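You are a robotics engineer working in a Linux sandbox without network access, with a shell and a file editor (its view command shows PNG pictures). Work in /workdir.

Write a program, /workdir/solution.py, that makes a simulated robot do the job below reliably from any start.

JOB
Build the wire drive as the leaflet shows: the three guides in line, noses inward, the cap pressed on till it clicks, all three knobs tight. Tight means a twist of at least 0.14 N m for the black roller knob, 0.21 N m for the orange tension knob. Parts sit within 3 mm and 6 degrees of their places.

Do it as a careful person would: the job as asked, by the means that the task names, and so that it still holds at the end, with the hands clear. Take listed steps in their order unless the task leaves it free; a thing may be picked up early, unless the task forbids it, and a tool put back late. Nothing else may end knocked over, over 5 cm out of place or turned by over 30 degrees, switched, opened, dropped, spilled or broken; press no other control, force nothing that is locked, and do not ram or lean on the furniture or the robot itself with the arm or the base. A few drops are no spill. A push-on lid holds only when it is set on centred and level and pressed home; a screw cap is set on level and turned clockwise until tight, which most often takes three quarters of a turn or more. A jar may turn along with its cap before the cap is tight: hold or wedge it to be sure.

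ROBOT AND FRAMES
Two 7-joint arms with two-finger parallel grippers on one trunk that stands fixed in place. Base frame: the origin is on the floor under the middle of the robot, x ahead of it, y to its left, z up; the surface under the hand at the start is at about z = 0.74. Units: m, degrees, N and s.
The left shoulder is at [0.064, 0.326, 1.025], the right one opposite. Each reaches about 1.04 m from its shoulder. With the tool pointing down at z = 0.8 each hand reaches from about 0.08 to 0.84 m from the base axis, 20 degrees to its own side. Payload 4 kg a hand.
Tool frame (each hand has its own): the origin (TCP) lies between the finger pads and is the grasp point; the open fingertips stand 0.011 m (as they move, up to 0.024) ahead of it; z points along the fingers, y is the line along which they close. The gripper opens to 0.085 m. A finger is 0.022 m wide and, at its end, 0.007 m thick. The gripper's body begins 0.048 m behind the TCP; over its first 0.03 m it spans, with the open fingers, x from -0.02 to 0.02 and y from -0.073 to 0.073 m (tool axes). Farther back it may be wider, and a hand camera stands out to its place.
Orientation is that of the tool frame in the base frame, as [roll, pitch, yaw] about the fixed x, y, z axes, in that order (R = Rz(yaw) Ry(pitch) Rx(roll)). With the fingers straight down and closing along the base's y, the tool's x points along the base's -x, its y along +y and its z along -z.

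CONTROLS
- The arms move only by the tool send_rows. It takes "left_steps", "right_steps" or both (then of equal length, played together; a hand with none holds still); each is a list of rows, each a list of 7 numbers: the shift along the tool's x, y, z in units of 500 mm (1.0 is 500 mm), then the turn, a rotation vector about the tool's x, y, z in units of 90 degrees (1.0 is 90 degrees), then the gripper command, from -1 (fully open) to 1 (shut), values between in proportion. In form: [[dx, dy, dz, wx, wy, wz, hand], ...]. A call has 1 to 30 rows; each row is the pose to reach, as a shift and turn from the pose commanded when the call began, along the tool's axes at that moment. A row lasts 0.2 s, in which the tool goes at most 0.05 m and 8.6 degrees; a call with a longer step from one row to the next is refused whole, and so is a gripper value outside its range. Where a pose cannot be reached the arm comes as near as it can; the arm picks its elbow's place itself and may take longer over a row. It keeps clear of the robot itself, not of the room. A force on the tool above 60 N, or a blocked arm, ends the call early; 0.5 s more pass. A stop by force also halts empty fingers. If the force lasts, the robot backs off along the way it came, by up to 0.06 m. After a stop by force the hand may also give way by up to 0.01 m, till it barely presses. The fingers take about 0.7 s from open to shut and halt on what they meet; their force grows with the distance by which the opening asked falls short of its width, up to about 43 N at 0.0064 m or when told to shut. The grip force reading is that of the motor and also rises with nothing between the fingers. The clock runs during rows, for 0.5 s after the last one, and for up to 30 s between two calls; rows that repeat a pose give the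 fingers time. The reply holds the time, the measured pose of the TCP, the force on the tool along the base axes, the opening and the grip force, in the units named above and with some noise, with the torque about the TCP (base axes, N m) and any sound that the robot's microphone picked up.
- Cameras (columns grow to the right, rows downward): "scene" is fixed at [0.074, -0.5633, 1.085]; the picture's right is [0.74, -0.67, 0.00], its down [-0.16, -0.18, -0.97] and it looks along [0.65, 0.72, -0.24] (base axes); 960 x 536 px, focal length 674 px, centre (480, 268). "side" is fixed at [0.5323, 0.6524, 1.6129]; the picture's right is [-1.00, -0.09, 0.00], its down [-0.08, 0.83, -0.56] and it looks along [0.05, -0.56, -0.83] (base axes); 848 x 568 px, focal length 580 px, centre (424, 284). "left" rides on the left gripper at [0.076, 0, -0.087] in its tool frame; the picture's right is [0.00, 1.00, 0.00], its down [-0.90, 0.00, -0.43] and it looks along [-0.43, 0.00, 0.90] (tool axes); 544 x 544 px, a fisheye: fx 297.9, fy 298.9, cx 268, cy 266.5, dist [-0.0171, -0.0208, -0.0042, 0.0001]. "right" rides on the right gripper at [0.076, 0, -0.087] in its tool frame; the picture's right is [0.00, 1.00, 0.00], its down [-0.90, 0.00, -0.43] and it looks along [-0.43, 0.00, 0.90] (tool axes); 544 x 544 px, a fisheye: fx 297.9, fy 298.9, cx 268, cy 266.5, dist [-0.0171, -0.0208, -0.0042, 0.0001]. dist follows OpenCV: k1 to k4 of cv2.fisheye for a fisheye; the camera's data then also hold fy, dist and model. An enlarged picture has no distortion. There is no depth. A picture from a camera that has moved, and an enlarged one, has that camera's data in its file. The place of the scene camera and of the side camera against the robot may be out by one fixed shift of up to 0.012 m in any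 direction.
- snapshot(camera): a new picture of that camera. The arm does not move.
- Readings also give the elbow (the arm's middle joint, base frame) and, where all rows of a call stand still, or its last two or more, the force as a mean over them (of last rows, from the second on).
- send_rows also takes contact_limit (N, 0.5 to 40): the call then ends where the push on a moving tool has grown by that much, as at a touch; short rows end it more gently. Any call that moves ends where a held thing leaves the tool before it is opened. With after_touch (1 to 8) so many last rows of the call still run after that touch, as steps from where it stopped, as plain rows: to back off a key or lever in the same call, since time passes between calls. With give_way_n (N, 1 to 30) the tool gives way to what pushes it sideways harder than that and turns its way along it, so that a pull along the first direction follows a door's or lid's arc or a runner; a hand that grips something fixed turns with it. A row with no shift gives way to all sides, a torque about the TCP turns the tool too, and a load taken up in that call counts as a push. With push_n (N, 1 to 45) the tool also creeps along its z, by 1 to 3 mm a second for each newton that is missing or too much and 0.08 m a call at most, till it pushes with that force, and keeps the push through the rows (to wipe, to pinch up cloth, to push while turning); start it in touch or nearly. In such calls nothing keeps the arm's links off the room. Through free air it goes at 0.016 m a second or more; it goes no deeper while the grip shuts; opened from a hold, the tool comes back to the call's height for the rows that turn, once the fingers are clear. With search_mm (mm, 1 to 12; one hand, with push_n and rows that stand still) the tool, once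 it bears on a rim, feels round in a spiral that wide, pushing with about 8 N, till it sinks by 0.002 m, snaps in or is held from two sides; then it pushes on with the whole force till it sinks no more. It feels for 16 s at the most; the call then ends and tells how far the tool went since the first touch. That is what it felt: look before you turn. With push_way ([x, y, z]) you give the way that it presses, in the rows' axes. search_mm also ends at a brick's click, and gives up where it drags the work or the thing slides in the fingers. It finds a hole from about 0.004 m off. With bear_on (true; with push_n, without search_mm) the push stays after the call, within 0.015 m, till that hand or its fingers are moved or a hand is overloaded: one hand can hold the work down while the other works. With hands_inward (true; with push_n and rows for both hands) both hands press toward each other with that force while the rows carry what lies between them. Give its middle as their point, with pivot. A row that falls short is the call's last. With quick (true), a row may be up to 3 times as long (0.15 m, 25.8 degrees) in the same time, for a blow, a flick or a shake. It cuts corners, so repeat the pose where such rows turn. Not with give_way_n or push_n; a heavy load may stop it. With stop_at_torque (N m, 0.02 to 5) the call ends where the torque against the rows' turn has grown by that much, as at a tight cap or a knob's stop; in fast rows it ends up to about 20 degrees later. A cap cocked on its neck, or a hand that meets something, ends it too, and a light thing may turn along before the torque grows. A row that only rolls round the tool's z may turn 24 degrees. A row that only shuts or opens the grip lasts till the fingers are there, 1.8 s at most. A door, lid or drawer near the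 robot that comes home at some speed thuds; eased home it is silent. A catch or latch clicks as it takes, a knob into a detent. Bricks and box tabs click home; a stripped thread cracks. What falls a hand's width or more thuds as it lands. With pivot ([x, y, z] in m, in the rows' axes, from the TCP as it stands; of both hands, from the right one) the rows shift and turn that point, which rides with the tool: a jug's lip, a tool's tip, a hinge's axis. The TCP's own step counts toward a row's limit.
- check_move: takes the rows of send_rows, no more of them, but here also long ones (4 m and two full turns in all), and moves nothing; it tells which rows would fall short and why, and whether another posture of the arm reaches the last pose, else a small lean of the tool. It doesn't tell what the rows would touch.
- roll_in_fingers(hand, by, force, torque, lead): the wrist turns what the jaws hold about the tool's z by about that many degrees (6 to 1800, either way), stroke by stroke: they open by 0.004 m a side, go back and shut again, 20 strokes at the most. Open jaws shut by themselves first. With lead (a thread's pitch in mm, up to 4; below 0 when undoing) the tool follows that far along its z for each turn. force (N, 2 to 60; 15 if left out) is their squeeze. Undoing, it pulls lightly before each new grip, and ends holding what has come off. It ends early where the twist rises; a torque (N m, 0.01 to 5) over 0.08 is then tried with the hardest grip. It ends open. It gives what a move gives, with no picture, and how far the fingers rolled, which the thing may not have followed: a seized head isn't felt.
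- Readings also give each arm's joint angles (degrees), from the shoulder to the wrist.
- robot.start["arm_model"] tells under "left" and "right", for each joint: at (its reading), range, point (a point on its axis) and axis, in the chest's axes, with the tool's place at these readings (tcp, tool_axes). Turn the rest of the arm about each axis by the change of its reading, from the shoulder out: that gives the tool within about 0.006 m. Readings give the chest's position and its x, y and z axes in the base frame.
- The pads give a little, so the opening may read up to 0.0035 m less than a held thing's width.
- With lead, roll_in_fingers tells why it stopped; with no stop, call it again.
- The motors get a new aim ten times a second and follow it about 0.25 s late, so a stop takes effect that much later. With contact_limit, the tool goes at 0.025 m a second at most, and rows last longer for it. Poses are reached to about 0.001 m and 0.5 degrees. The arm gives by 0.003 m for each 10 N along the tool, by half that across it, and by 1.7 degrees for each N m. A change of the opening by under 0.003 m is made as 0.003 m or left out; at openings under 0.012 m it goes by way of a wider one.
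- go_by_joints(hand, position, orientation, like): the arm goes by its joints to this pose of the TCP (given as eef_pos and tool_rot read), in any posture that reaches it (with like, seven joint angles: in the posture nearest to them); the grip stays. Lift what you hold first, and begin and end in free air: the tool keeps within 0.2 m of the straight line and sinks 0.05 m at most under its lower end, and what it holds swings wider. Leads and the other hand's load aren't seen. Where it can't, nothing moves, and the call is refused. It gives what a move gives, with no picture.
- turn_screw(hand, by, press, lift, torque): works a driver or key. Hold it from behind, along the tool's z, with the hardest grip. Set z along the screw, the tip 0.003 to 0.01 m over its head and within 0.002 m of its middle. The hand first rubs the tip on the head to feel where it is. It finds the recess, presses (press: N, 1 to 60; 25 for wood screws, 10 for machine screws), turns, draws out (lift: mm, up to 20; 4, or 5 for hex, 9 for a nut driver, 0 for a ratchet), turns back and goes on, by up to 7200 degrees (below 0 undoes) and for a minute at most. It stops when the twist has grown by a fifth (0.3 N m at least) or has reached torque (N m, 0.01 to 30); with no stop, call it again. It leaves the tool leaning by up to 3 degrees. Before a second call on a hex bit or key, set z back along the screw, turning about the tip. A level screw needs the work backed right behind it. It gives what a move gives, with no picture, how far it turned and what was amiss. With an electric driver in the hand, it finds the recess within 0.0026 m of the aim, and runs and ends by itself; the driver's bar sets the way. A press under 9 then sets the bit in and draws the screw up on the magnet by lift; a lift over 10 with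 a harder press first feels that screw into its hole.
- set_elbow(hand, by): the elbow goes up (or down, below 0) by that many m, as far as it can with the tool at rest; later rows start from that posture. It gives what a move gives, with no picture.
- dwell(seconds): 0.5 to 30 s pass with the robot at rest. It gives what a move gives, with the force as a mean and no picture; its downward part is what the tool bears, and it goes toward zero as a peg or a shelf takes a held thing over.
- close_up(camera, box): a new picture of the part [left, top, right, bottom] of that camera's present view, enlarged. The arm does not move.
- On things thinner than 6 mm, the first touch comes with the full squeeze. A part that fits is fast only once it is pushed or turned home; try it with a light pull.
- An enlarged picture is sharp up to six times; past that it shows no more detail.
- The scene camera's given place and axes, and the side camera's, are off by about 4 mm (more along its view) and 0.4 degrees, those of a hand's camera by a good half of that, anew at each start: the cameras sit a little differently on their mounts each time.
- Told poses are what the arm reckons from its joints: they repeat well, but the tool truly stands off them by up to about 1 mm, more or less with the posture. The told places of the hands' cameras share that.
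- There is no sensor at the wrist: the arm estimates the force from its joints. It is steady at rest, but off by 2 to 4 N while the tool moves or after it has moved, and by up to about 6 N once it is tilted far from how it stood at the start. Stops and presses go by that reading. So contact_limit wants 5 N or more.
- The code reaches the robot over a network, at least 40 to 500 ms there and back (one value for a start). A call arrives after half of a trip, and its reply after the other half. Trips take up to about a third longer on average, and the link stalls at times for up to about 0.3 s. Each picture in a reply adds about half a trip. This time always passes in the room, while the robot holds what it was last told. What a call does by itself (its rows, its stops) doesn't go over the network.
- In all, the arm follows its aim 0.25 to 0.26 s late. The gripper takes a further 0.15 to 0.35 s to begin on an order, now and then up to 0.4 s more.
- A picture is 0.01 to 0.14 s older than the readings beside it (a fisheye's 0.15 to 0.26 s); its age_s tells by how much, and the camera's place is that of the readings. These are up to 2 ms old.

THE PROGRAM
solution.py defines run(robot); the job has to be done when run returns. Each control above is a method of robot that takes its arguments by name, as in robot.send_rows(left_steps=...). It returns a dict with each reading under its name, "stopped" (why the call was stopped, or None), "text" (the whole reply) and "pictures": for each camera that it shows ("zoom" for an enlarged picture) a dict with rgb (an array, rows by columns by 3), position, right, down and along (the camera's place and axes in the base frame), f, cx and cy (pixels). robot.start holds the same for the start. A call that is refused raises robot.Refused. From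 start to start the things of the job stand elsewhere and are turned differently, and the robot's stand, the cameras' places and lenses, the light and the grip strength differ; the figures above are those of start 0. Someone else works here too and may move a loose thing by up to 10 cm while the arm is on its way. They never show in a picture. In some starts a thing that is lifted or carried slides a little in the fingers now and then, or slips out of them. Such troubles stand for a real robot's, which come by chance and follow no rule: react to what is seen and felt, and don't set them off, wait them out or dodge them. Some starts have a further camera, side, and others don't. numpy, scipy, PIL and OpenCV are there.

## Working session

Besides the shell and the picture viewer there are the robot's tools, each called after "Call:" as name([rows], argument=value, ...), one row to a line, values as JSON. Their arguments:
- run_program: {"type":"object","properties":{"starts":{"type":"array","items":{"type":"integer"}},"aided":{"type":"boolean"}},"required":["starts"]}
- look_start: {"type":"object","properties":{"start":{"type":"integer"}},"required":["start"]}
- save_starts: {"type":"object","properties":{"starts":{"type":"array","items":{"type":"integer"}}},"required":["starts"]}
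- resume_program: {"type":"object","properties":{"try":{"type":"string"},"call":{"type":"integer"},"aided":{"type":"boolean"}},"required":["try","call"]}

Start 0 reads:
time_s: 0.0
left_eef_pos: [0.4638, 0.2834, 1.0522]
left_tool_rot: [-180.0, 0.0, -180.0]
left_contact_force: [0.0, 0.0, 0.0]
left_ft_torque: [0.0, 0.0, 0.0]
left_gripper_width: 0.0851
left_finger_force: 0.1
left_joint angles: [133.5, -31.4, 98.4, 91.1, 31.2, 84.7, 143.1]
left_elbow: [0.2158, 0.4761, 1.3872]
right_eef_pos: [0.4524, -0.0822, 1.0421]
right_tool_rot: [180.0, 0.0, -180.0]
right_contact_force: [0.0, 0.0, 0.0]
right_ft_torque: [0.0, 0.0, 0.0]
right_gripper_width: 0.0851
right_finger_force: 0.0
right_joint angles: [16.2, 23.8, -24.5, 79.3, 9.8, 78.9, 139.3]
right_elbow: [0.223, -0.289, 1.4109]
chest position: [0.0001, 0.0, 1.0247]
chest axes: [[1.0, 0.0, 0.0], [0.0, 1.0, 0.0], [0.0, 0.0, 1.0]]
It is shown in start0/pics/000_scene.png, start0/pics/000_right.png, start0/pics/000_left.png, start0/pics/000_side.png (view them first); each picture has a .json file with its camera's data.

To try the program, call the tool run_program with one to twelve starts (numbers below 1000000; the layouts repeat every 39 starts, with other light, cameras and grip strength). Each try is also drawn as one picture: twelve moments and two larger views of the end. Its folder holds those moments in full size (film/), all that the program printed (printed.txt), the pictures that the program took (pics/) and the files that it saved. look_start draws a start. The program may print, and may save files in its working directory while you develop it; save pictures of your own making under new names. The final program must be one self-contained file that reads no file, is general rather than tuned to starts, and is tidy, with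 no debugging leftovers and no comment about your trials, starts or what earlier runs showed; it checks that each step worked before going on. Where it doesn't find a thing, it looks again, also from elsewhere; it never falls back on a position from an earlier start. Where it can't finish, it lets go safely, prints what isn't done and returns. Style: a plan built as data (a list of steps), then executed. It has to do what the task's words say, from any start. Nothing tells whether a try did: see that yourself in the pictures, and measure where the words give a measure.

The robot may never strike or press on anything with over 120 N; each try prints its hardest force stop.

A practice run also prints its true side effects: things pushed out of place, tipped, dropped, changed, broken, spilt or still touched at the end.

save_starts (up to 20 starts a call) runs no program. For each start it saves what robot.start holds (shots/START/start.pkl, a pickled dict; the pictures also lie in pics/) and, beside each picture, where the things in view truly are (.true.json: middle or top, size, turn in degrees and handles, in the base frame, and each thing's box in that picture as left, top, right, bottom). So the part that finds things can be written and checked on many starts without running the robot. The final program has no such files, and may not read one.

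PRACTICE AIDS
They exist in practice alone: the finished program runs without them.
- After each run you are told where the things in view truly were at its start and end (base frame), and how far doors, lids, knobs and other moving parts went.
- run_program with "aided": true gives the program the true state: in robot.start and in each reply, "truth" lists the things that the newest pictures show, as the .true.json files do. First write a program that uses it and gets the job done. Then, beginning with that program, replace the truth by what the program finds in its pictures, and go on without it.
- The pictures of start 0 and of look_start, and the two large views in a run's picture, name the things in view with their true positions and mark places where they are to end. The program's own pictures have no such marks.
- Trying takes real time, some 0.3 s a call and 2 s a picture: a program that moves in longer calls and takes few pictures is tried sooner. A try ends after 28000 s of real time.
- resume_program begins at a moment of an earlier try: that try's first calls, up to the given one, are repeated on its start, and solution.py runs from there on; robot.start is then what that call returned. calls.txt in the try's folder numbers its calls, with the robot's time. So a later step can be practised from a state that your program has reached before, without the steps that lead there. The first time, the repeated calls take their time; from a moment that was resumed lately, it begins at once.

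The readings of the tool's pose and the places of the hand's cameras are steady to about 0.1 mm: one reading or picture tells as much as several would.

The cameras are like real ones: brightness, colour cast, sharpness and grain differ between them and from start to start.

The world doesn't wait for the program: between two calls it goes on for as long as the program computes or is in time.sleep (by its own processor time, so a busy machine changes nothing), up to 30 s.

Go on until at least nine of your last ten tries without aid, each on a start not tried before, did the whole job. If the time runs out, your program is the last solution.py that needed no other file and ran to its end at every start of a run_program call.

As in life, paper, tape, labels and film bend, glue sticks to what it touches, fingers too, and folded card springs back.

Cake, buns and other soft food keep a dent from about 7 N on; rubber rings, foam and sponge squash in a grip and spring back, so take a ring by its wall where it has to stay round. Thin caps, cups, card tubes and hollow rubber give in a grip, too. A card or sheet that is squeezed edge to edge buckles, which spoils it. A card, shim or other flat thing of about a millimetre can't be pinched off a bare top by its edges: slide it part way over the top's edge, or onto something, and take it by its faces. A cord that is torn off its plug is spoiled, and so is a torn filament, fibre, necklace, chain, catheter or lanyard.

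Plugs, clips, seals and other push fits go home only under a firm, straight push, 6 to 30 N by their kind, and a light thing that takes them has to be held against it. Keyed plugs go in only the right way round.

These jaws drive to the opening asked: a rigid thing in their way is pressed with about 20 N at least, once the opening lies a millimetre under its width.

```bash
cd /workdir; ls -laR . | head -50; cat start0/pics/*.json; nproc; free -g; python3 -c "import numpy, scipy, cv2, PIL; print(numpy.__version__, scipy.__version__, cv2.__version__, PIL.__version__)"; pip list 2>/dev/null
```

```text
.:
total 16
drwxr-xr-x  4 agent agent 4096 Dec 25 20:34 .
drwxr-xr-x 22 root  root  4096 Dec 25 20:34 ..
drwxr-xr-x  2 agent agent 4096 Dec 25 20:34 pics
drwxr-xr-x  3 agent agent 4096 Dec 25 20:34 start0

./pics:
total 8
drwxr-xr-x 2 agent agent 4096 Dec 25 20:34 .
drwxr-xr-x 4 agent agent 4096 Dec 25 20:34 ..

./start0:
total 12
drwxr-xr-x 3 agent agent 4096 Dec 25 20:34 .
drwxr-xr-x 4 agent agent 4096 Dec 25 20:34 ..
drwxr-xr-x 2 agent agent 4096 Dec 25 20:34 pics

./start0/pics:
total 2000
drwxr-xr-x 2 agent agent   4096 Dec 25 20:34 .
drwxr-xr-x 3 agent agent   4096 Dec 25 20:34 ..
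-rw-r--r-- 1 agent agent    274 Jan  1  1970 000_left.json
-rw-r--r-- 1 agent agent 382824 Jan  1  1970 000_left.png
-rw-r--r-- 1 agent agent    274 Jan  1  1970 000_right.json
-rw-r--r-- 1 agent agent 402403 Jan  1  1970 000_right.png
-rw-r--r-- 1 agent agent    197 Jan  1  1970 000_scene.json
-rw-r--r-- 1 agent agent 592110 Jan  1  1970 000_scene.png
-rw-r--r-- 1 agent agent    199 Jan  1  1970 000_side.json
-rw-r--r-- 1 agent agent 638225 Jan  1  1970 000_side.png
{"position": [0.388, 0.2831, 1.1396], "right": [-0.0002, 1.0, -0.0005], "down": [0.9025, 0.0004, 0.4307], "along": [0.4307, -0.0004, -0.9025], "f": 297.9, "cx": 268.0, "cy": 266.5, "fy": 298.9, "dist": [-0.0171, -0.0208, -0.0042, 0.0001], "model": "fisheye", "age_s": 0.228}{"position": [0.3764, -0.0821, 1.1302], "right": [0.0001, 1.0, 0.0005], "down": [0.9025, -0.0003, 0.4308], "along": [0.4308, 0.0004, -0.9025], "f": 297.9, "cx": 268.0, "cy": 266.5, "fy": 298.9, "dist": [-0.0171, -0.0208, -0.0042, 0.0001], "model": "fisheye", "age_s": 0.184}{"position": [0.074, -0.5633, 1.085], "right": [0.7393, -0.6734, 0.0], "down": [-0.1597, -0.1754, -0.9715], "along": [0.6542, 0.7182, -0.2372], "f": 674.5, "cx": 480.0, "cy": 268.0, "age_s": 0.088}{"position": [0.5323, 0.6524, 1.6129], "right": [-0.9958, -0.0912, 0.0], "down": [-0.0757, 0.8262, -0.5582], "along": [0.0509, -0.5559, -0.8297], "f": 580.2, "cx": 424.0, "cy": 284.0, "age_s": 0.094}2
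               total        used        free      shared  buff/cache   available
Mem:               3           0           3           0           0           3
Swap:              0           0           0
2.3.5 1.16.1 4.12.0 12.3.0
```

View /workdir/start0/pics/000_scene.png

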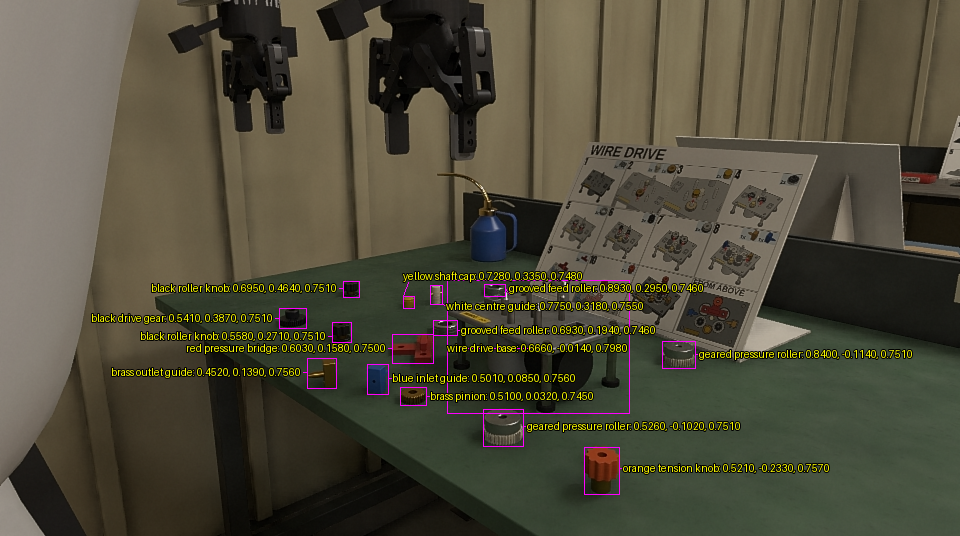

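View /workdir/start0/pics/000_right.png

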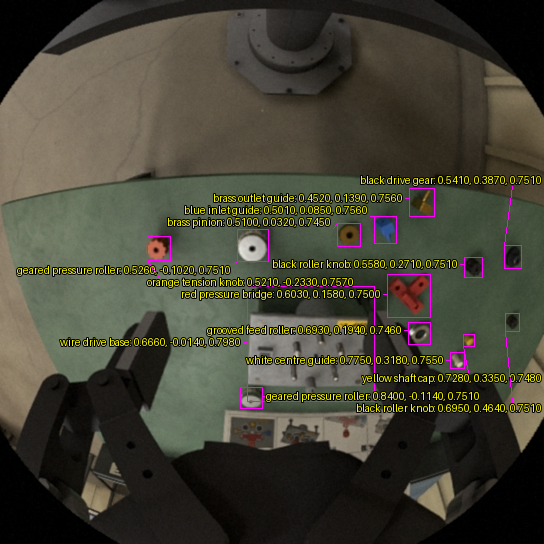

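View /workdir/start0/pics/000_left.png

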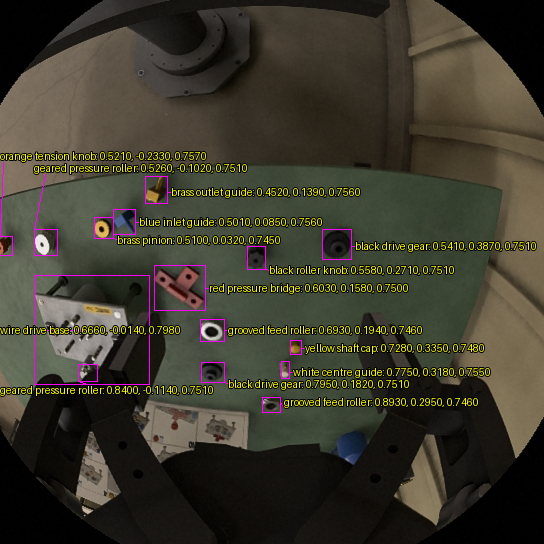

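View /workdir/start0/pics/000_side.png

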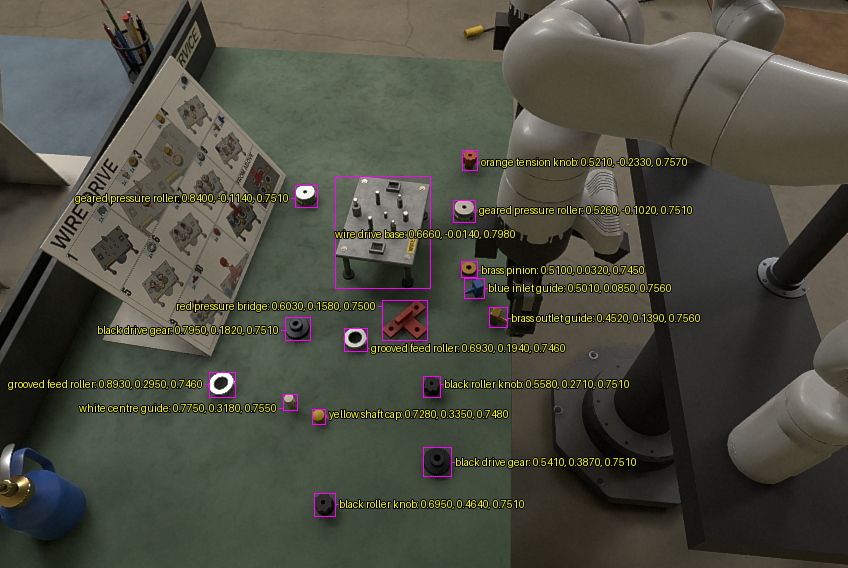

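Call:
save_starts(starts=[0,1,2,3,4,5,6,7,8,9,10,11,12,13,14,15,16,17,18,19])

```text
shots/0: start.pkl, pics/000_scene.true.json, pics/000_right.true.json, pics/000_left.true.json, pics/000_side.true.json
shots/1: start.pkl, pics/000_scene.true.json, pics/000_right.true.json, pics/000_left.true.json, pics/000_side.true.json
shots/2: start.pkl, pics/000_scene.true.json, pics/000_right.true.json, pics/000_left.true.json, pics/000_side.true.json
shots/3: start.pkl, pics/000_scene.true.json, pics/000_right.true.json, pics/000_left.true.json, pics/000_side.true.json
shots/4: start.pkl, pics/000_scene.true.json, pics/000_right.true.json, pics/000_left.true.json, pics/000_side.true.json
shots/5: start.pkl, pics/000_scene.true.json, pics/000_right.true.json, pics/000_left.true.json, pics/000_side.true.json
shots/6: start.pkl, pics/000_scene.true.json, pics/000_right.true.json, pics/000_left.true.json, pics/000_side.true.json
shots/7: start.pkl, pics/000_scene.true.json, pics/000_right.true.json, pics/000_left.true.json, pics/000_side.true.json
shots/8: start.pkl, pics/000_scene.true.json, pics/000_right.true.json, pics/000_left.true.json, pics/000_side.true.json
shots/9: start.pkl, pics/000_scene.true.json, pics/000_right.true.json, pics/000_left.true.json, pics/000_side.true.json
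shots/10: start.pkl, pics/000_scene.true.json, pics/000_right.true.json, pics/000_left.true.json, pics/000_side.true.json
shots/11: start.pkl, pics/000_scene.true.json, pics/000_right.true.json, pics/000_left.true.json, pics/000_side.true.json
shots/12: start.pkl, pics/000_scene.true.json, pics/000_right.true.json, pics/000_left.true.json, pics/000_side.true.json
shots/13: start.pkl, pics/000_scene.true.json, pics/000_right.true.json, pics/000_left.true.json, pics/000_side.true.json
shots/14: start.pkl, pics/000_scene.true.json, pics/000_right.true.json, pics/000_left.true.json, pics/000_side.true.json
shots/15: start.pkl, pics/000_scene.true.json, pics/000_right.true.json, pics/000_left.true.json, pics/000_side.true.json
shots/16: start.pkl, pics/000_scene.true.json, pics/000_right.true.json, pics/000_left.true.json, pics/000_side.true.json
shots/17: start.pkl, pics/000_scene.true.json, pics/000_right.true.json, pics/000_left.true.json, pics/000_side.true.json
shots/18: start.pkl, pics/000_scene.true.json, pics/000_right.true.json, pics/000_left.true.json, pics/000_side.true.json
shots/19: start.pkl, pics/000_scene.true.json, pics/000_right.true.json, pics/000_left.true.json, pics/000_side.true.json
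```

```bash
cd /workdir; cat > solution.py <<'E'
import numpy as np, cv2
def run(robot):
    print(robot.start.keys())
    print(robot.start['text'])
    print(robot.start['arm_model'])
    for k,b in enumerate([[510,130,830,360],[570,140,700,220],[680,150,820,230],[540,200,680,280],[650,210,800,290],[520,250,660,330],[630,265,780,350],[430,260,640,420]]):
        r=robot.close_up(camera='scene',box=b)
        print(r['text'], r['pictures'].keys())
    for k,b in enumerate([[40,50,290,360],[100,50,240,170],[150,120,290,250],[50,170,190,300],[130,230,260,360],[320,165,445,295]]):
        r=robot.close_up(camera='side',box=b)
E
```

```text
(no output)
```

Call:
run_program(starts=[0], aided=true)

```text
start 0: the program ran to its end; ended at 3 s after 14 calls; force stops 0; side effects: none; picture: runs/002_start0/film.png
truly, at the start (base frame, m): wire drive base middle [0.666, -0.014, 0.798], turned -94.0 degrees; brass pinion middle [0.51, 0.032, 0.745], turned -146.0 degrees; white centre guide middle [0.775, 0.318, 0.755], turned 168.0 degrees; black drive gear middle [0.541, 0.387, 0.751], turned 64.0 degrees; grooved feed roller middle [0.693, 0.194, 0.746], turned -167.0 degrees; geared pressure roller middle [0.526, -0.102, 0.751], turned 46.0 degrees; black drive gear middle [0.795, 0.182, 0.751], turned 169.0 degrees; grooved feed roller middle [0.893, 0.295, 0.746], turned 134.0 degrees; geared pressure roller middle [0.84, -0.114, 0.751], turned -112.0 degrees; blue inlet guide middle [0.501, 0.085, 0.756], turned 28.0 degrees; brass outlet guide middle [0.452, 0.139, 0.756], turned 155.0 degrees; red pressure bridge middle [0.603, 0.158, 0.75], turned 50.0 degrees; yellow shaft cap middle [0.728, 0.335, 0.748], turned -28.0 degrees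; black roller knob middle [0.558, 0.271, 0.751], turned 37.0 degrees; black roller knob middle [0.695, 0.464, 0.751], turned 161.0 degrees; orange tension knob middle [0.521, -0.233, 0.757], turned -10.0 degrees
truly, at the end (base frame, m): wire drive base middle [0.666, -0.014, 0.798], turned -94.0 degrees; brass pinion middle [0.51, 0.032, 0.745], turned -146.0 degrees; white centre guide middle [0.775, 0.318, 0.755], turned 168.0 degrees; black drive gear middle [0.541, 0.387, 0.751], turned 64.0 degrees; grooved feed roller middle [0.693, 0.194, 0.746], turned -167.0 degrees; geared pressure roller middle [0.526, -0.102, 0.751], turned 46.0 degrees; black drive gear middle [0.795, 0.182, 0.751], turned 169.0 degrees; grooved feed roller middle [0.893, 0.295, 0.746], turned 134.0 degrees; geared pressure roller middle [0.84, -0.114, 0.751], turned -112.0 degrees; blue inlet guide middle [0.501, 0.085, 0.756], turned 28.0 degrees; brass outlet guide middle [0.452, 0.139, 0.756], turned 155.0 degrees; red pressure bridge middle [0.603, 0.158, 0.75], turned 50.0 degrees; yellow shaft cap middle [0.728, 0.335, 0.748], turned -28.0 degrees; black roller knob middle [0.558, 0.271, 0.751], turned 37.0 degrees; black roller knob middle [0.695, 0.464, 0.751], turned 161.0 degrees; orange tension knob middle [0.521, -0.233, 0.757], turned -10.0 degrees
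, 31.2, 84.7, 143.1]
left_elbow: [0.2158, 0.4761, 1.3872]
right_eef_pos: [0.4524, -0.0822, 1.0421]
right_tool_rot: [180.0, 0.0, -180.0]
right_contact_force: [0.0, 0.0, 0.0]
right_ft_torque: [0.0, 0.0, 0.0]
right_gripper_width: 0.0851
right_finger_force: 0.0
right_joint angles: [16.2, 23.8, -24.5, 79.3, 9.8, 78.9, 139.3]
right_elbow: [0.223, -0.289, 1.4109]
chest position: [0.0001, 0.0, 1.0247]
chest axes: [[1.0, 0.0, 0.0], [0.0, 1.0, 0.0], [0.0, 0.0, 1.0]]
{'left': {'at': [133.51, -31.41, 98.37, 91.06, 31.19, 84.7, 143.06], 'range': [[-175.0, 175.0], [-126.0, 126.0], [-175.0, 175.0], [2.0, 145.0], [-175.0, 175.0], [-117.0, 117.0], [-175.0, 175.0]], 'point': [[0.06, 0.33, -0.1284], [0.0639, 0.3263, 0.0], [0.144, 0.4014, 0.1796], [0.2164, 0.4764, 0.3624], [0.3794, 0.3472, 0.3466], [0.4636, 0.2837, 0.3369], [0.4636, 0.2835, 0.1694]], 'axis': [[0.0, 0.0, -1.0], [0.7252, -0.6885, 0.0], [0.3588, 0.3779, 0.8535], [0.4758, 0.7127, -0.5155], [0.7963, -0.5979, -0.0917], [0.6005, 0.7996, 0.0002], [0.0007, -0.0003, -1.0]], 'slides': [False, False, False, False, False, False, False], 'tcp': [0.4637, 0.2835, 0.0274], 'tool_axes': [[-1.0, -0.0006, -0.0007], [-0.0006, 1.0, -0.0003], [0.0007, -0.0003, -1.0]]}, 'right': {'at': [16.17, 23.82, -24.53, 79.31, 9.83, 78.91, 139.28], 'range': [[-175.0, 175.0], [-126.0, 126.0], [-175.0, 175.0], [2.0, 145.0], [-175.0, 175.0], [-117.0, 117.0], [-175.0, 175.0]], 'point': [[0.06, -0.33, -0.1284], [0.0615, -0.3352, 0.0], [0.1449, -0.3176, 0.1925], [0.2225, -0.2891, 0.386], [0.3736, -0.1507, 0.3472], [0.4523, -0.0827, 0.3269], [0.4523, -0.0825, 0.1595]], 'axis': [[0.0, 0.0, 1.0], [-0.2784, 0.9605, 0.0], [-0.3879, -0.1124, -0.9148], [-0.6181, 0.768, 0.1677], [-0.7438, -0.6404, 0.1913], [-0.6525, 0.7578, 0.0001], [-0.0007, -0.0008, 1.0]], 'slides': [False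, False, False, False, False, False, False], 'tcp': [0.4524, -0.0824, 0.0174], 'tool_axes': [[-1.0, -0.0001, -0.0007], [-0.0001, 1.0, 0.0008], [0.0007, 0.0008, -1.0]]}}
2.33 times; it has an f, cx and cy of its own dict_keys(['zoom'])
6.70 times; it has an f, cx and cy of its own dict_keys(['zoom'])
6.70 times; it has an f, cx and cy of its own dict_keys(['zoom'])
6.70 times; it has an f, cx and cy of its own dict_keys(['zoom'])
6.40 times; it has an f, cx and cy of its own dict_keys(['zoom'])
6.70 times; it has an f, cx and cy of its own dict_keys(['zoom'])
6.31 times; it has an f, cx and cy of its own dict_keys(['zoom'])
3.35 times; it has an f, cx and cy of its own dict_keys(['zoom'])
```

```bash
cd /workdir; ls -R runs/002_start0; head -c 1500 runs/002_start0/printed.txt; cat runs/002_start0/calls.txt; cat shots/0/pics/000_side.true.json
```

```text
runs/002_start0:
calls.txt
film
film.png
pics
printed.txt
solution.py

runs/002_start0/film:
00_0s.png
01_0s.png
02_0s.png
03_0s.png
04_0s.png
05_0s.png
06_3s.png
07_3s.png
08_3s.png
09_3s.png
10_3s.png
11_3s.png

runs/002_start0/pics:
000_left.json
000_left.png
000_right.json
000_right.png
000_scene.json
000_scene.png
000_side.json
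000_side.png
001_zoom.json
001_zoom.png
002_zoom.json
002_zoom.png
003_zoom.json
003_zoom.png
004_zoom.json
004_zoom.png
005_zoom.json
005_zoom.png
006_zoom.json
006_zoom.png
007_zoom.json
007_zoom.png
008_zoom.json
008_zoom.png
009_zoom.json
009_zoom.png
010_zoom.json
010_zoom.png
011_zoom.json
011_zoom.png
012_zoom.json
012_zoom.png
013_zoom.json
013_zoom.png
014_zoom.json
014_zoom.png
dict_keys(['stopped', 'text', 'time_s', 'left_eef_pos', 'left_tool_rot', 'left_contact_force', 'left_ft_torque', 'left_gripper_width', 'left_finger_force', 'left_joint angles', 'left_elbow', 'right_eef_pos', 'right_tool_rot', 'right_contact_force', 'right_ft_torque', 'right_gripper_width', 'right_finger_force', 'right_joint angles', 'right_elbow', 'chest position', 'chest axes', 'truth', 'pictures', 'arm_model'])
time_s: 0.0
left_eef_pos: [0.4638, 0.2834, 1.0522]
left_tool_rot: [-180.0, 0.0, -180.0]
left_contact_force: [0.0, 0.0, 0.0]
left_ft_torque: [0.0, 0.0, 0.0]
left_gripper_width: 0.0851
left_finger_force: 0.1
left_joint angles: [133.5, -31.4, 98.4, 91.1, 31.2, 84.7, 143.1]
left_elbow: [0.2158, 0.4761, 1.3872]
right_eef_pos: [0.4524, -0.0822, 1.0421]
right_tool_rot: [180.0, 0.0, -180.0]
right_contact_force: [0.0, 0.0, 0.0]
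right_ft_torque: [0.0, 0.0, 0.0]
right_gripper_width: 0.0851
right_finger_force: 0.0
right_joint angles: [16.2, 23.8, -24.5, 79.3, 9.8, 78.9, 139.3]
right_elbow: [0.223, -0.289, 1.4109]
chest position: [0.0001, 0.0, 1.0247]
chest axes: [[1.0, 0.0, 0.0], [0.0, 1.0, 0.0], [0.0, 0.0, 1.0]]
{'left': {'at': [133.51, -31.41, 98.37, 91.06, 31.19, 84.7, 143.06], 'range': [[-175.0, 175.0], [-126.0, 126.0], [-175.0, 175.0], [2.0, 145.0], [-175.0, 175.0], [-117.0, 117.0], [-175.0, 175.0]], 'point': [[0.06, 0.33, -0.1284], [0.0639, 0.3263, 0.0], [0.144, 0.4014, 0.1796], [0.2164, 0.4764, 0.3624], [0.3794, 0.3472, 0.3466], [0.4636, 0.2837, 0.3369], [0.4636, 0.2835, 1 0.1 s close_up
2 0.3 s close_up
3 0.5 s close_up
4 0.7 s close_up
5 0.9 s close_up
6 1.1 s close_up
7 1.3 s close_up
8 1.5 s close_up
9 1.7 s close_up
10 1.9 s close_up
11 2.1 s close_up
12 2.3 s close_up
13 2.5 s close_up
14 2.7 s close_up
{"time_s": 0.0, "things": [{"name": "wire drive base", "centre": [0.666, -0.014, 0.798], "size": [0.19, 0.135, 0.117], "yaw": -94.0, "tilt": 0, "foot_top_z": [0.74, 0.857], "box": [335, 176, 430, 288]}, {"name": "brass pinion", "centre": [0.51, 0.032, 0.745], "size": [0.027, 0.027, 0.01], "yaw": -146.0, "tilt": 0, "foot_top_z": [0.74, 0.75], "box": [461, 261, 477, 277]}, {"name": "white centre guide", "centre": [0.775, 0.318, 0.755], "size": [0.021, 0.014, 0.03], "yaw": 168.0, "tilt": 0, "foot_top_z": [0.74, 0.77], "box": [283, 394, 297, 410]}, {"name": "black drive gear", "centre": [0.541, 0.387, 0.751], "size": [0.039, 0.039, 0.022], "yaw": 64.0, "tilt": 0, "foot_top_z": [0.74, 0.762], "box": [423, 447, 451, 476]}, {"name": "grooved feed roller", "centre": [0.693, 0.194, 0.746], "size": [0.038, 0.038, 0.012], "yaw": -167.0, "tilt": 0, "foot_top_z": [0.74, 0.752], "box": [344, 328, 367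, 351]}, {"name": "geared pressure roller", "centre": [0.526, -0.102, 0.751], "size": [0.039, 0.039, 0.022], "yaw": 46.0, "tilt": 0, "foot_top_z": [0.74, 0.762], "box": [453, 200, 475, 222]}, {"name": "black drive gear", "centre": [0.795, 0.182, 0.751], "size": [0.039, 0.039, 0.022], "yaw": 169.0, "tilt": 0, "foot_top_z": [0.74, 0.762], "box": [285, 317, 310, 340]}, {"name": "grooved feed roller", "centre": [0.893, 0.295, 0.746], "size": [0.038, 0.038, 0.012], "yaw": 134.0, "tilt": 0, "foot_top_z": [0.74, 0.752], "box": [209, 372, 235, 397]}, {"name": "geared pressure roller", "centre": [0.84, -0.114, 0.751], "size": [0.039, 0.039, 0.022], "yaw": -112.0, "tilt": 0, "foot_top_z": [0.74, 0.762], "box": [295, 185, 317, 207]}, {"name": "blue inlet guide", "centre": [0.501, 0.085, 0.756], "size": [0.033, 0.018, 0.032], "yaw": 28.0, "tilt": 0, "foot_top_z": [0.74, 0.772], "box": [464, 278, 484, 298]}, {"name": "brass outlet guide", "centre": [0.452, 0.139, 0.756], "size": [0.033, 0.018, 0.032], "yaw": 155.0, "tilt": 0, "foot_top_z": [0.74, 0.772], "box": [489, 307, 507, 327]}, {"name": "red pressure bridge", "centre": [0.603, 0.158, 0.75], "size": [0.084, 0.055, 0.02], "yaw": 50.0, "tilt": 0, "foot_top_z": [0.74, 0.76], "box": [382, 300, 427, 340]}, {"name": "yellow shaft cap", "centre": [0.728, 0.335, 0.748], "size": [0.018, 0.018, 0.016], "yaw": -28.0, "tilt": 0, "foot_top_z": [0.74, 0.756], "box": [312, 409, 325, 424]}, {"name": "black roller knob", "centre": [0.558, 0.271, 0.751], "size": [0.027, 0.027, 0.023], "yaw": 37.0, "tilt": 0, "foot_top_z": [0.74, 0.763], "box": [423, 376, 440, 397]}, {"name": "black roller knob", "centre": [0.695, 0.464, 0.751], "size": [0.027, 0.027, 0.023], "yaw": 161.0, "tilt": 0, "foot_top_z": [0.74, 0.763], "box": [314, 493, 335, 516]}, {"name":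 "orange tension knob", "centre": [0.521, -0.233, 0.757], "size": [0.029, 0.029, 0.034], "yaw": -10.0, "tilt": 0, "foot_top_z": [0.74, 0.774], "box": [462, 150, 477, 170]}]}
```

View /workdir/runs/002_start0/pics/001_zoom.png

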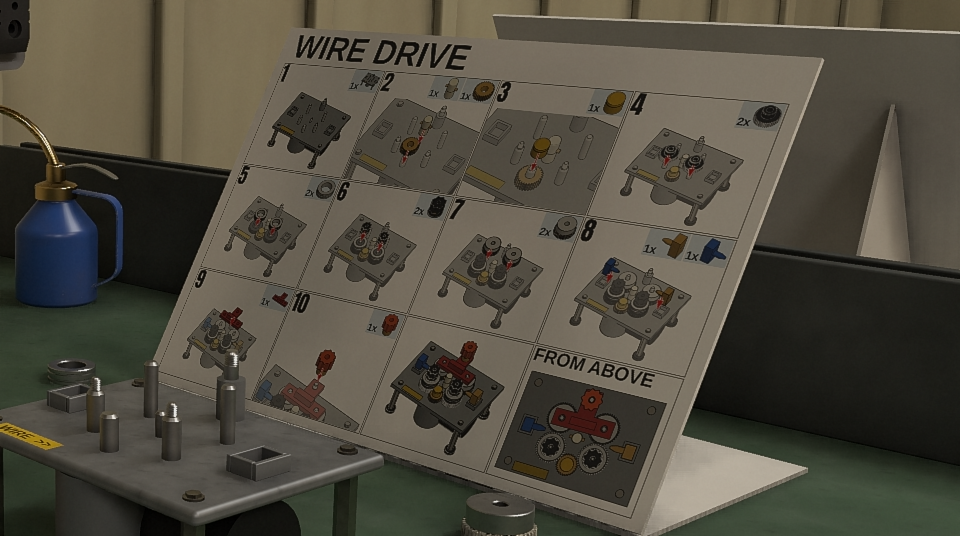

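View /workdir/runs/002_start0/pics/014_zoom.png

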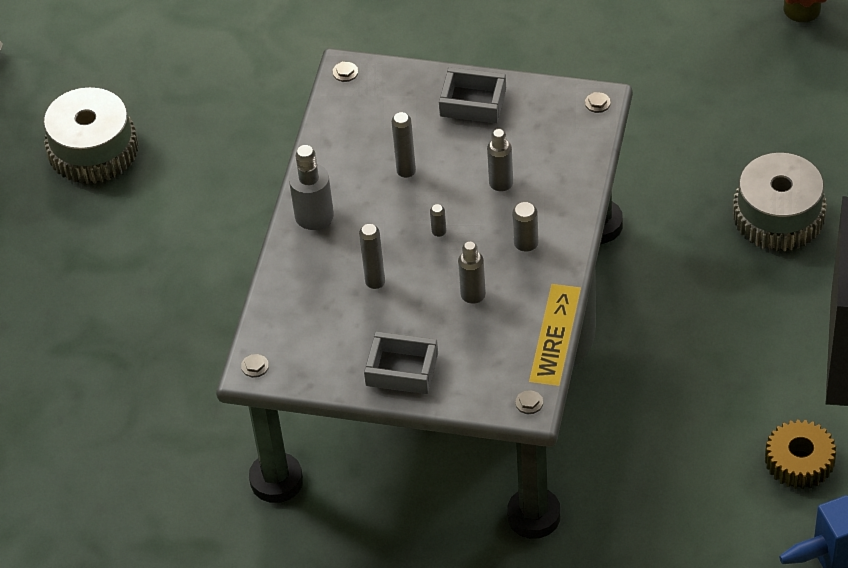

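```bash
cd /workdir; cat > /tmp/m.py <<'E'
import pickle, numpy as np, cv2, json
ims=[];ims2=[]
for s in range(20):
    d=pickle.load(open(f'shots/{s}/start.pkl','rb'))
    p=d['pictures']
    print(s, list(p), d['left_eef_pos'], d['right_eef_pos'], d['chest position'], np.round(p['scene']['position'],2), p['scene']['rgb'].shape, p['left']['rgb'].shape, p['left']['f'], p['left'].get('model'))
    ims.append(cv2.resize(p['scene']['rgb'],(480,268),interpolation=cv2.INTER_AREA))
    if 'side' in p: ims2.append(cv2.resize(p['side']['rgb'],(480,320),interpolation=cv2.INTER_AREA))
cv2.imwrite('pics/scenes.png',np.vstack([np.hstack(ims[i*4:i*4+4]) for i in range(5)])[...,::-1])
while len(ims2)%4: ims2.append(ims2[0]*0)
cv2.imwrite('pics/sides.png',np.vstack([np.hstack(ims2[i*4:i*4+4]) for i in range(len(ims2)//4)])[...,::-1])
E
python3 /tmp/m.py
```

```text
0 ['scene', 'right', 'left', 'side'] [0.4638, 0.2834, 1.0522] [0.4524, -0.0822, 1.0421] [0.0001, 0.0, 1.0247] [ 0.07 -0.56  1.08] (536, 960, 3) (544, 544, 3) 297.9 fisheye
1 ['scene', 'right', 'left', 'side'] [0.4526, 0.4335, 1.0292] [0.375, -0.0261, 1.0642] [-0.0001, -0.0, 1.0247] [ 0.31 -0.62  1.31] (536, 960, 3) (544, 544, 3) 297.9 fisheye
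2 ['scene', 'right', 'left', 'side'] [0.4854, 0.3952, 1.0823] [0.4497, -0.0955, 1.1211] [-0.0001, 0.0, 1.0247] [ 0.26 -1.1   1.28] (536, 960, 3) (544, 544, 3) 297.9 fisheye
3 ['scene', 'right', 'left', 'side'] [0.4414, 0.3167, 1.093] [0.4512, -0.0856, 1.0818] [0.0001, -0.0, 1.0249] [ 0.07 -0.7   1.25] (536, 960, 3) (544, 544, 3) 297.9 fisheye
4 ['scene', 'right', 'left', 'side'] [0.5017, 0.2092, 1.0383] [0.4457, -0.113, 1.0539] [-0.0001, 0.0, 1.0248] [ 0.13 -0.87  1.14] (536, 960, 3) (544, 544, 3) 297.9 fisheye
5 ['scene', 'right', 'left', 'side'] [0.469, 0.4164, 1.0822] [0.376, -0.0064, 1.123] [-0.0001, -0.0001, 1.0249] [ 0.47 -0.64  1.21] (536, 960, 3) (544, 544, 3) 297.9 fisheye
6 ['scene', 'right', 'left', 'side'] [0.5119, 0.4086, 1.0366] [0.3724, -0.0515, 1.0373] [-0.0001, -0.0002, 1.0247] [ 0.03 -0.61  1.16] (536, 960, 3) (544, 544, 3) 297.9 fisheye
7 ['scene', 'right', 'left', 'side'] [0.4138, 0.2004, 1.0785] [0.4394, -0.1368, 1.0678] [-0.0001, 0.0001, 1.0248] [ 0.15 -0.83  1.22] (536, 960, 3) (544, 544, 3) 297.9 fisheye
8 ['scene', 'right', 'left', 'side'] [0.4875, 0.3079, 1.0715] [0.4449, -0.116, 1.0626] [0.0002, -0.0001, 1.0248] [ 0.37 -0.78  1.33] (536, 960, 3) (544, 544, 3) 297.9 fisheye
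9 ['scene', 'right', 'left', 'side'] [0.4947, 0.2252, 1.0306] [0.4361, -0.1452, 1.0625] [0.0002, -0.0001, 1.0248] [ 0.3  -1.17  1.24] (536, 960, 3) (544, 544, 3) 297.9 fisheye
10 ['scene', 'right', 'left', 'side'] [0.4889, 0.4477, 1.0389] [0.4514, -0.0884, 1.0386] [0.0001, 0.0001, 1.0248] [ 0.12 -0.67  1.26] (536, 960, 3) (544, 544, 3) 297.9 fisheye
11 ['scene', 'right', 'left', 'side'] [0.4184, 0.1903, 1.0864] [0.4224, -0.1815, 1.1316] [0.0001, 0.0001, 1.0249] [-0.07 -0.98  1.4 ] (536, 960, 3) (544, 544, 3) 297.9 fisheye
12 ['scene', 'right', 'left', 'side'] [0.4381, 0.1381, 1.0495] [0.4741, -0.2654, 1.0313] [0.0001, 0.0, 1.0248] [-0.02 -1.05  1.39] (536, 960, 3) (544, 544, 3) 297.9 fisheye
13 ['scene', 'right', 'left', 'side'] [0.4609, 0.2879, 1.0287] [0.4517, -0.0859, 1.1138] [0.0001, -0.0001, 1.0248] [ 0.24 -0.81  1.11] (536, 960, 3) (544, 544, 3) 297.9 fisheye
14 ['scene', 'right', 'left', 'side'] [0.48, 0.2542, 1.0475] [0.3682, -0.0765, 1.1307] [-0.0001, 0.0002, 1.0248] [ 0.05 -0.71  1.11] (536, 960, 3) (544, 544, 3) 297.9 fisheye
15 ['scene', 'right', 'left', 'side'] [0.4476, 0.1044, 1.0935] [0.4173, -0.1934, 1.1269] [0.0, 0.0, 1.0249] [ 0.7  -0.    2.18] (536, 960, 3) (544, 544, 3) 297.9 fisheye
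16 ['scene', 'right', 'left', 'side'] [0.4481, 0.3067, 1.11] [0.375, -0.0252, 1.0509] [-0.0, -0.0, 1.0249] [ 0.21 -0.77  1.25] (536, 960, 3) (544, 544, 3) 297.9 fisheye
17 ['scene', 'right', 'left', 'side'] [0.4278, 0.4586, 1.123] [0.3761, 0.0124, 1.1138] [-0.0, -0.0001, 1.0247] [ 0.1  -0.6   1.19] (536, 960, 3) (544, 544, 3) 297.9 fisheye
18 ['scene', 'right', 'left', 'side'] [0.476, 0.2627, 1.0706] [0.4431, -0.1235, 1.1219] [0.0, -0.0001, 1.0249] [ 0.1  -0.58  1.29] (536, 960, 3) (544, 544, 3) 297.9 fisheye
19 ['scene', 'right', 'left', 'side'] [0.5226, 0.2472, 1.0315] [0.4455, -0.1144, 1.1256] [-0.0001, -0.0, 1.0249] [ 0.01 -0.7   1.14] (536, 960, 3) (544, 544, 3) 297.9 fisheye
```

Call:
save_starts(starts=[0])

```text
shots/0: start.pkl, pics/000_scene.true.json, pics/000_right.true.json, pics/000_left.true.json, pics/000_side.true.json
```

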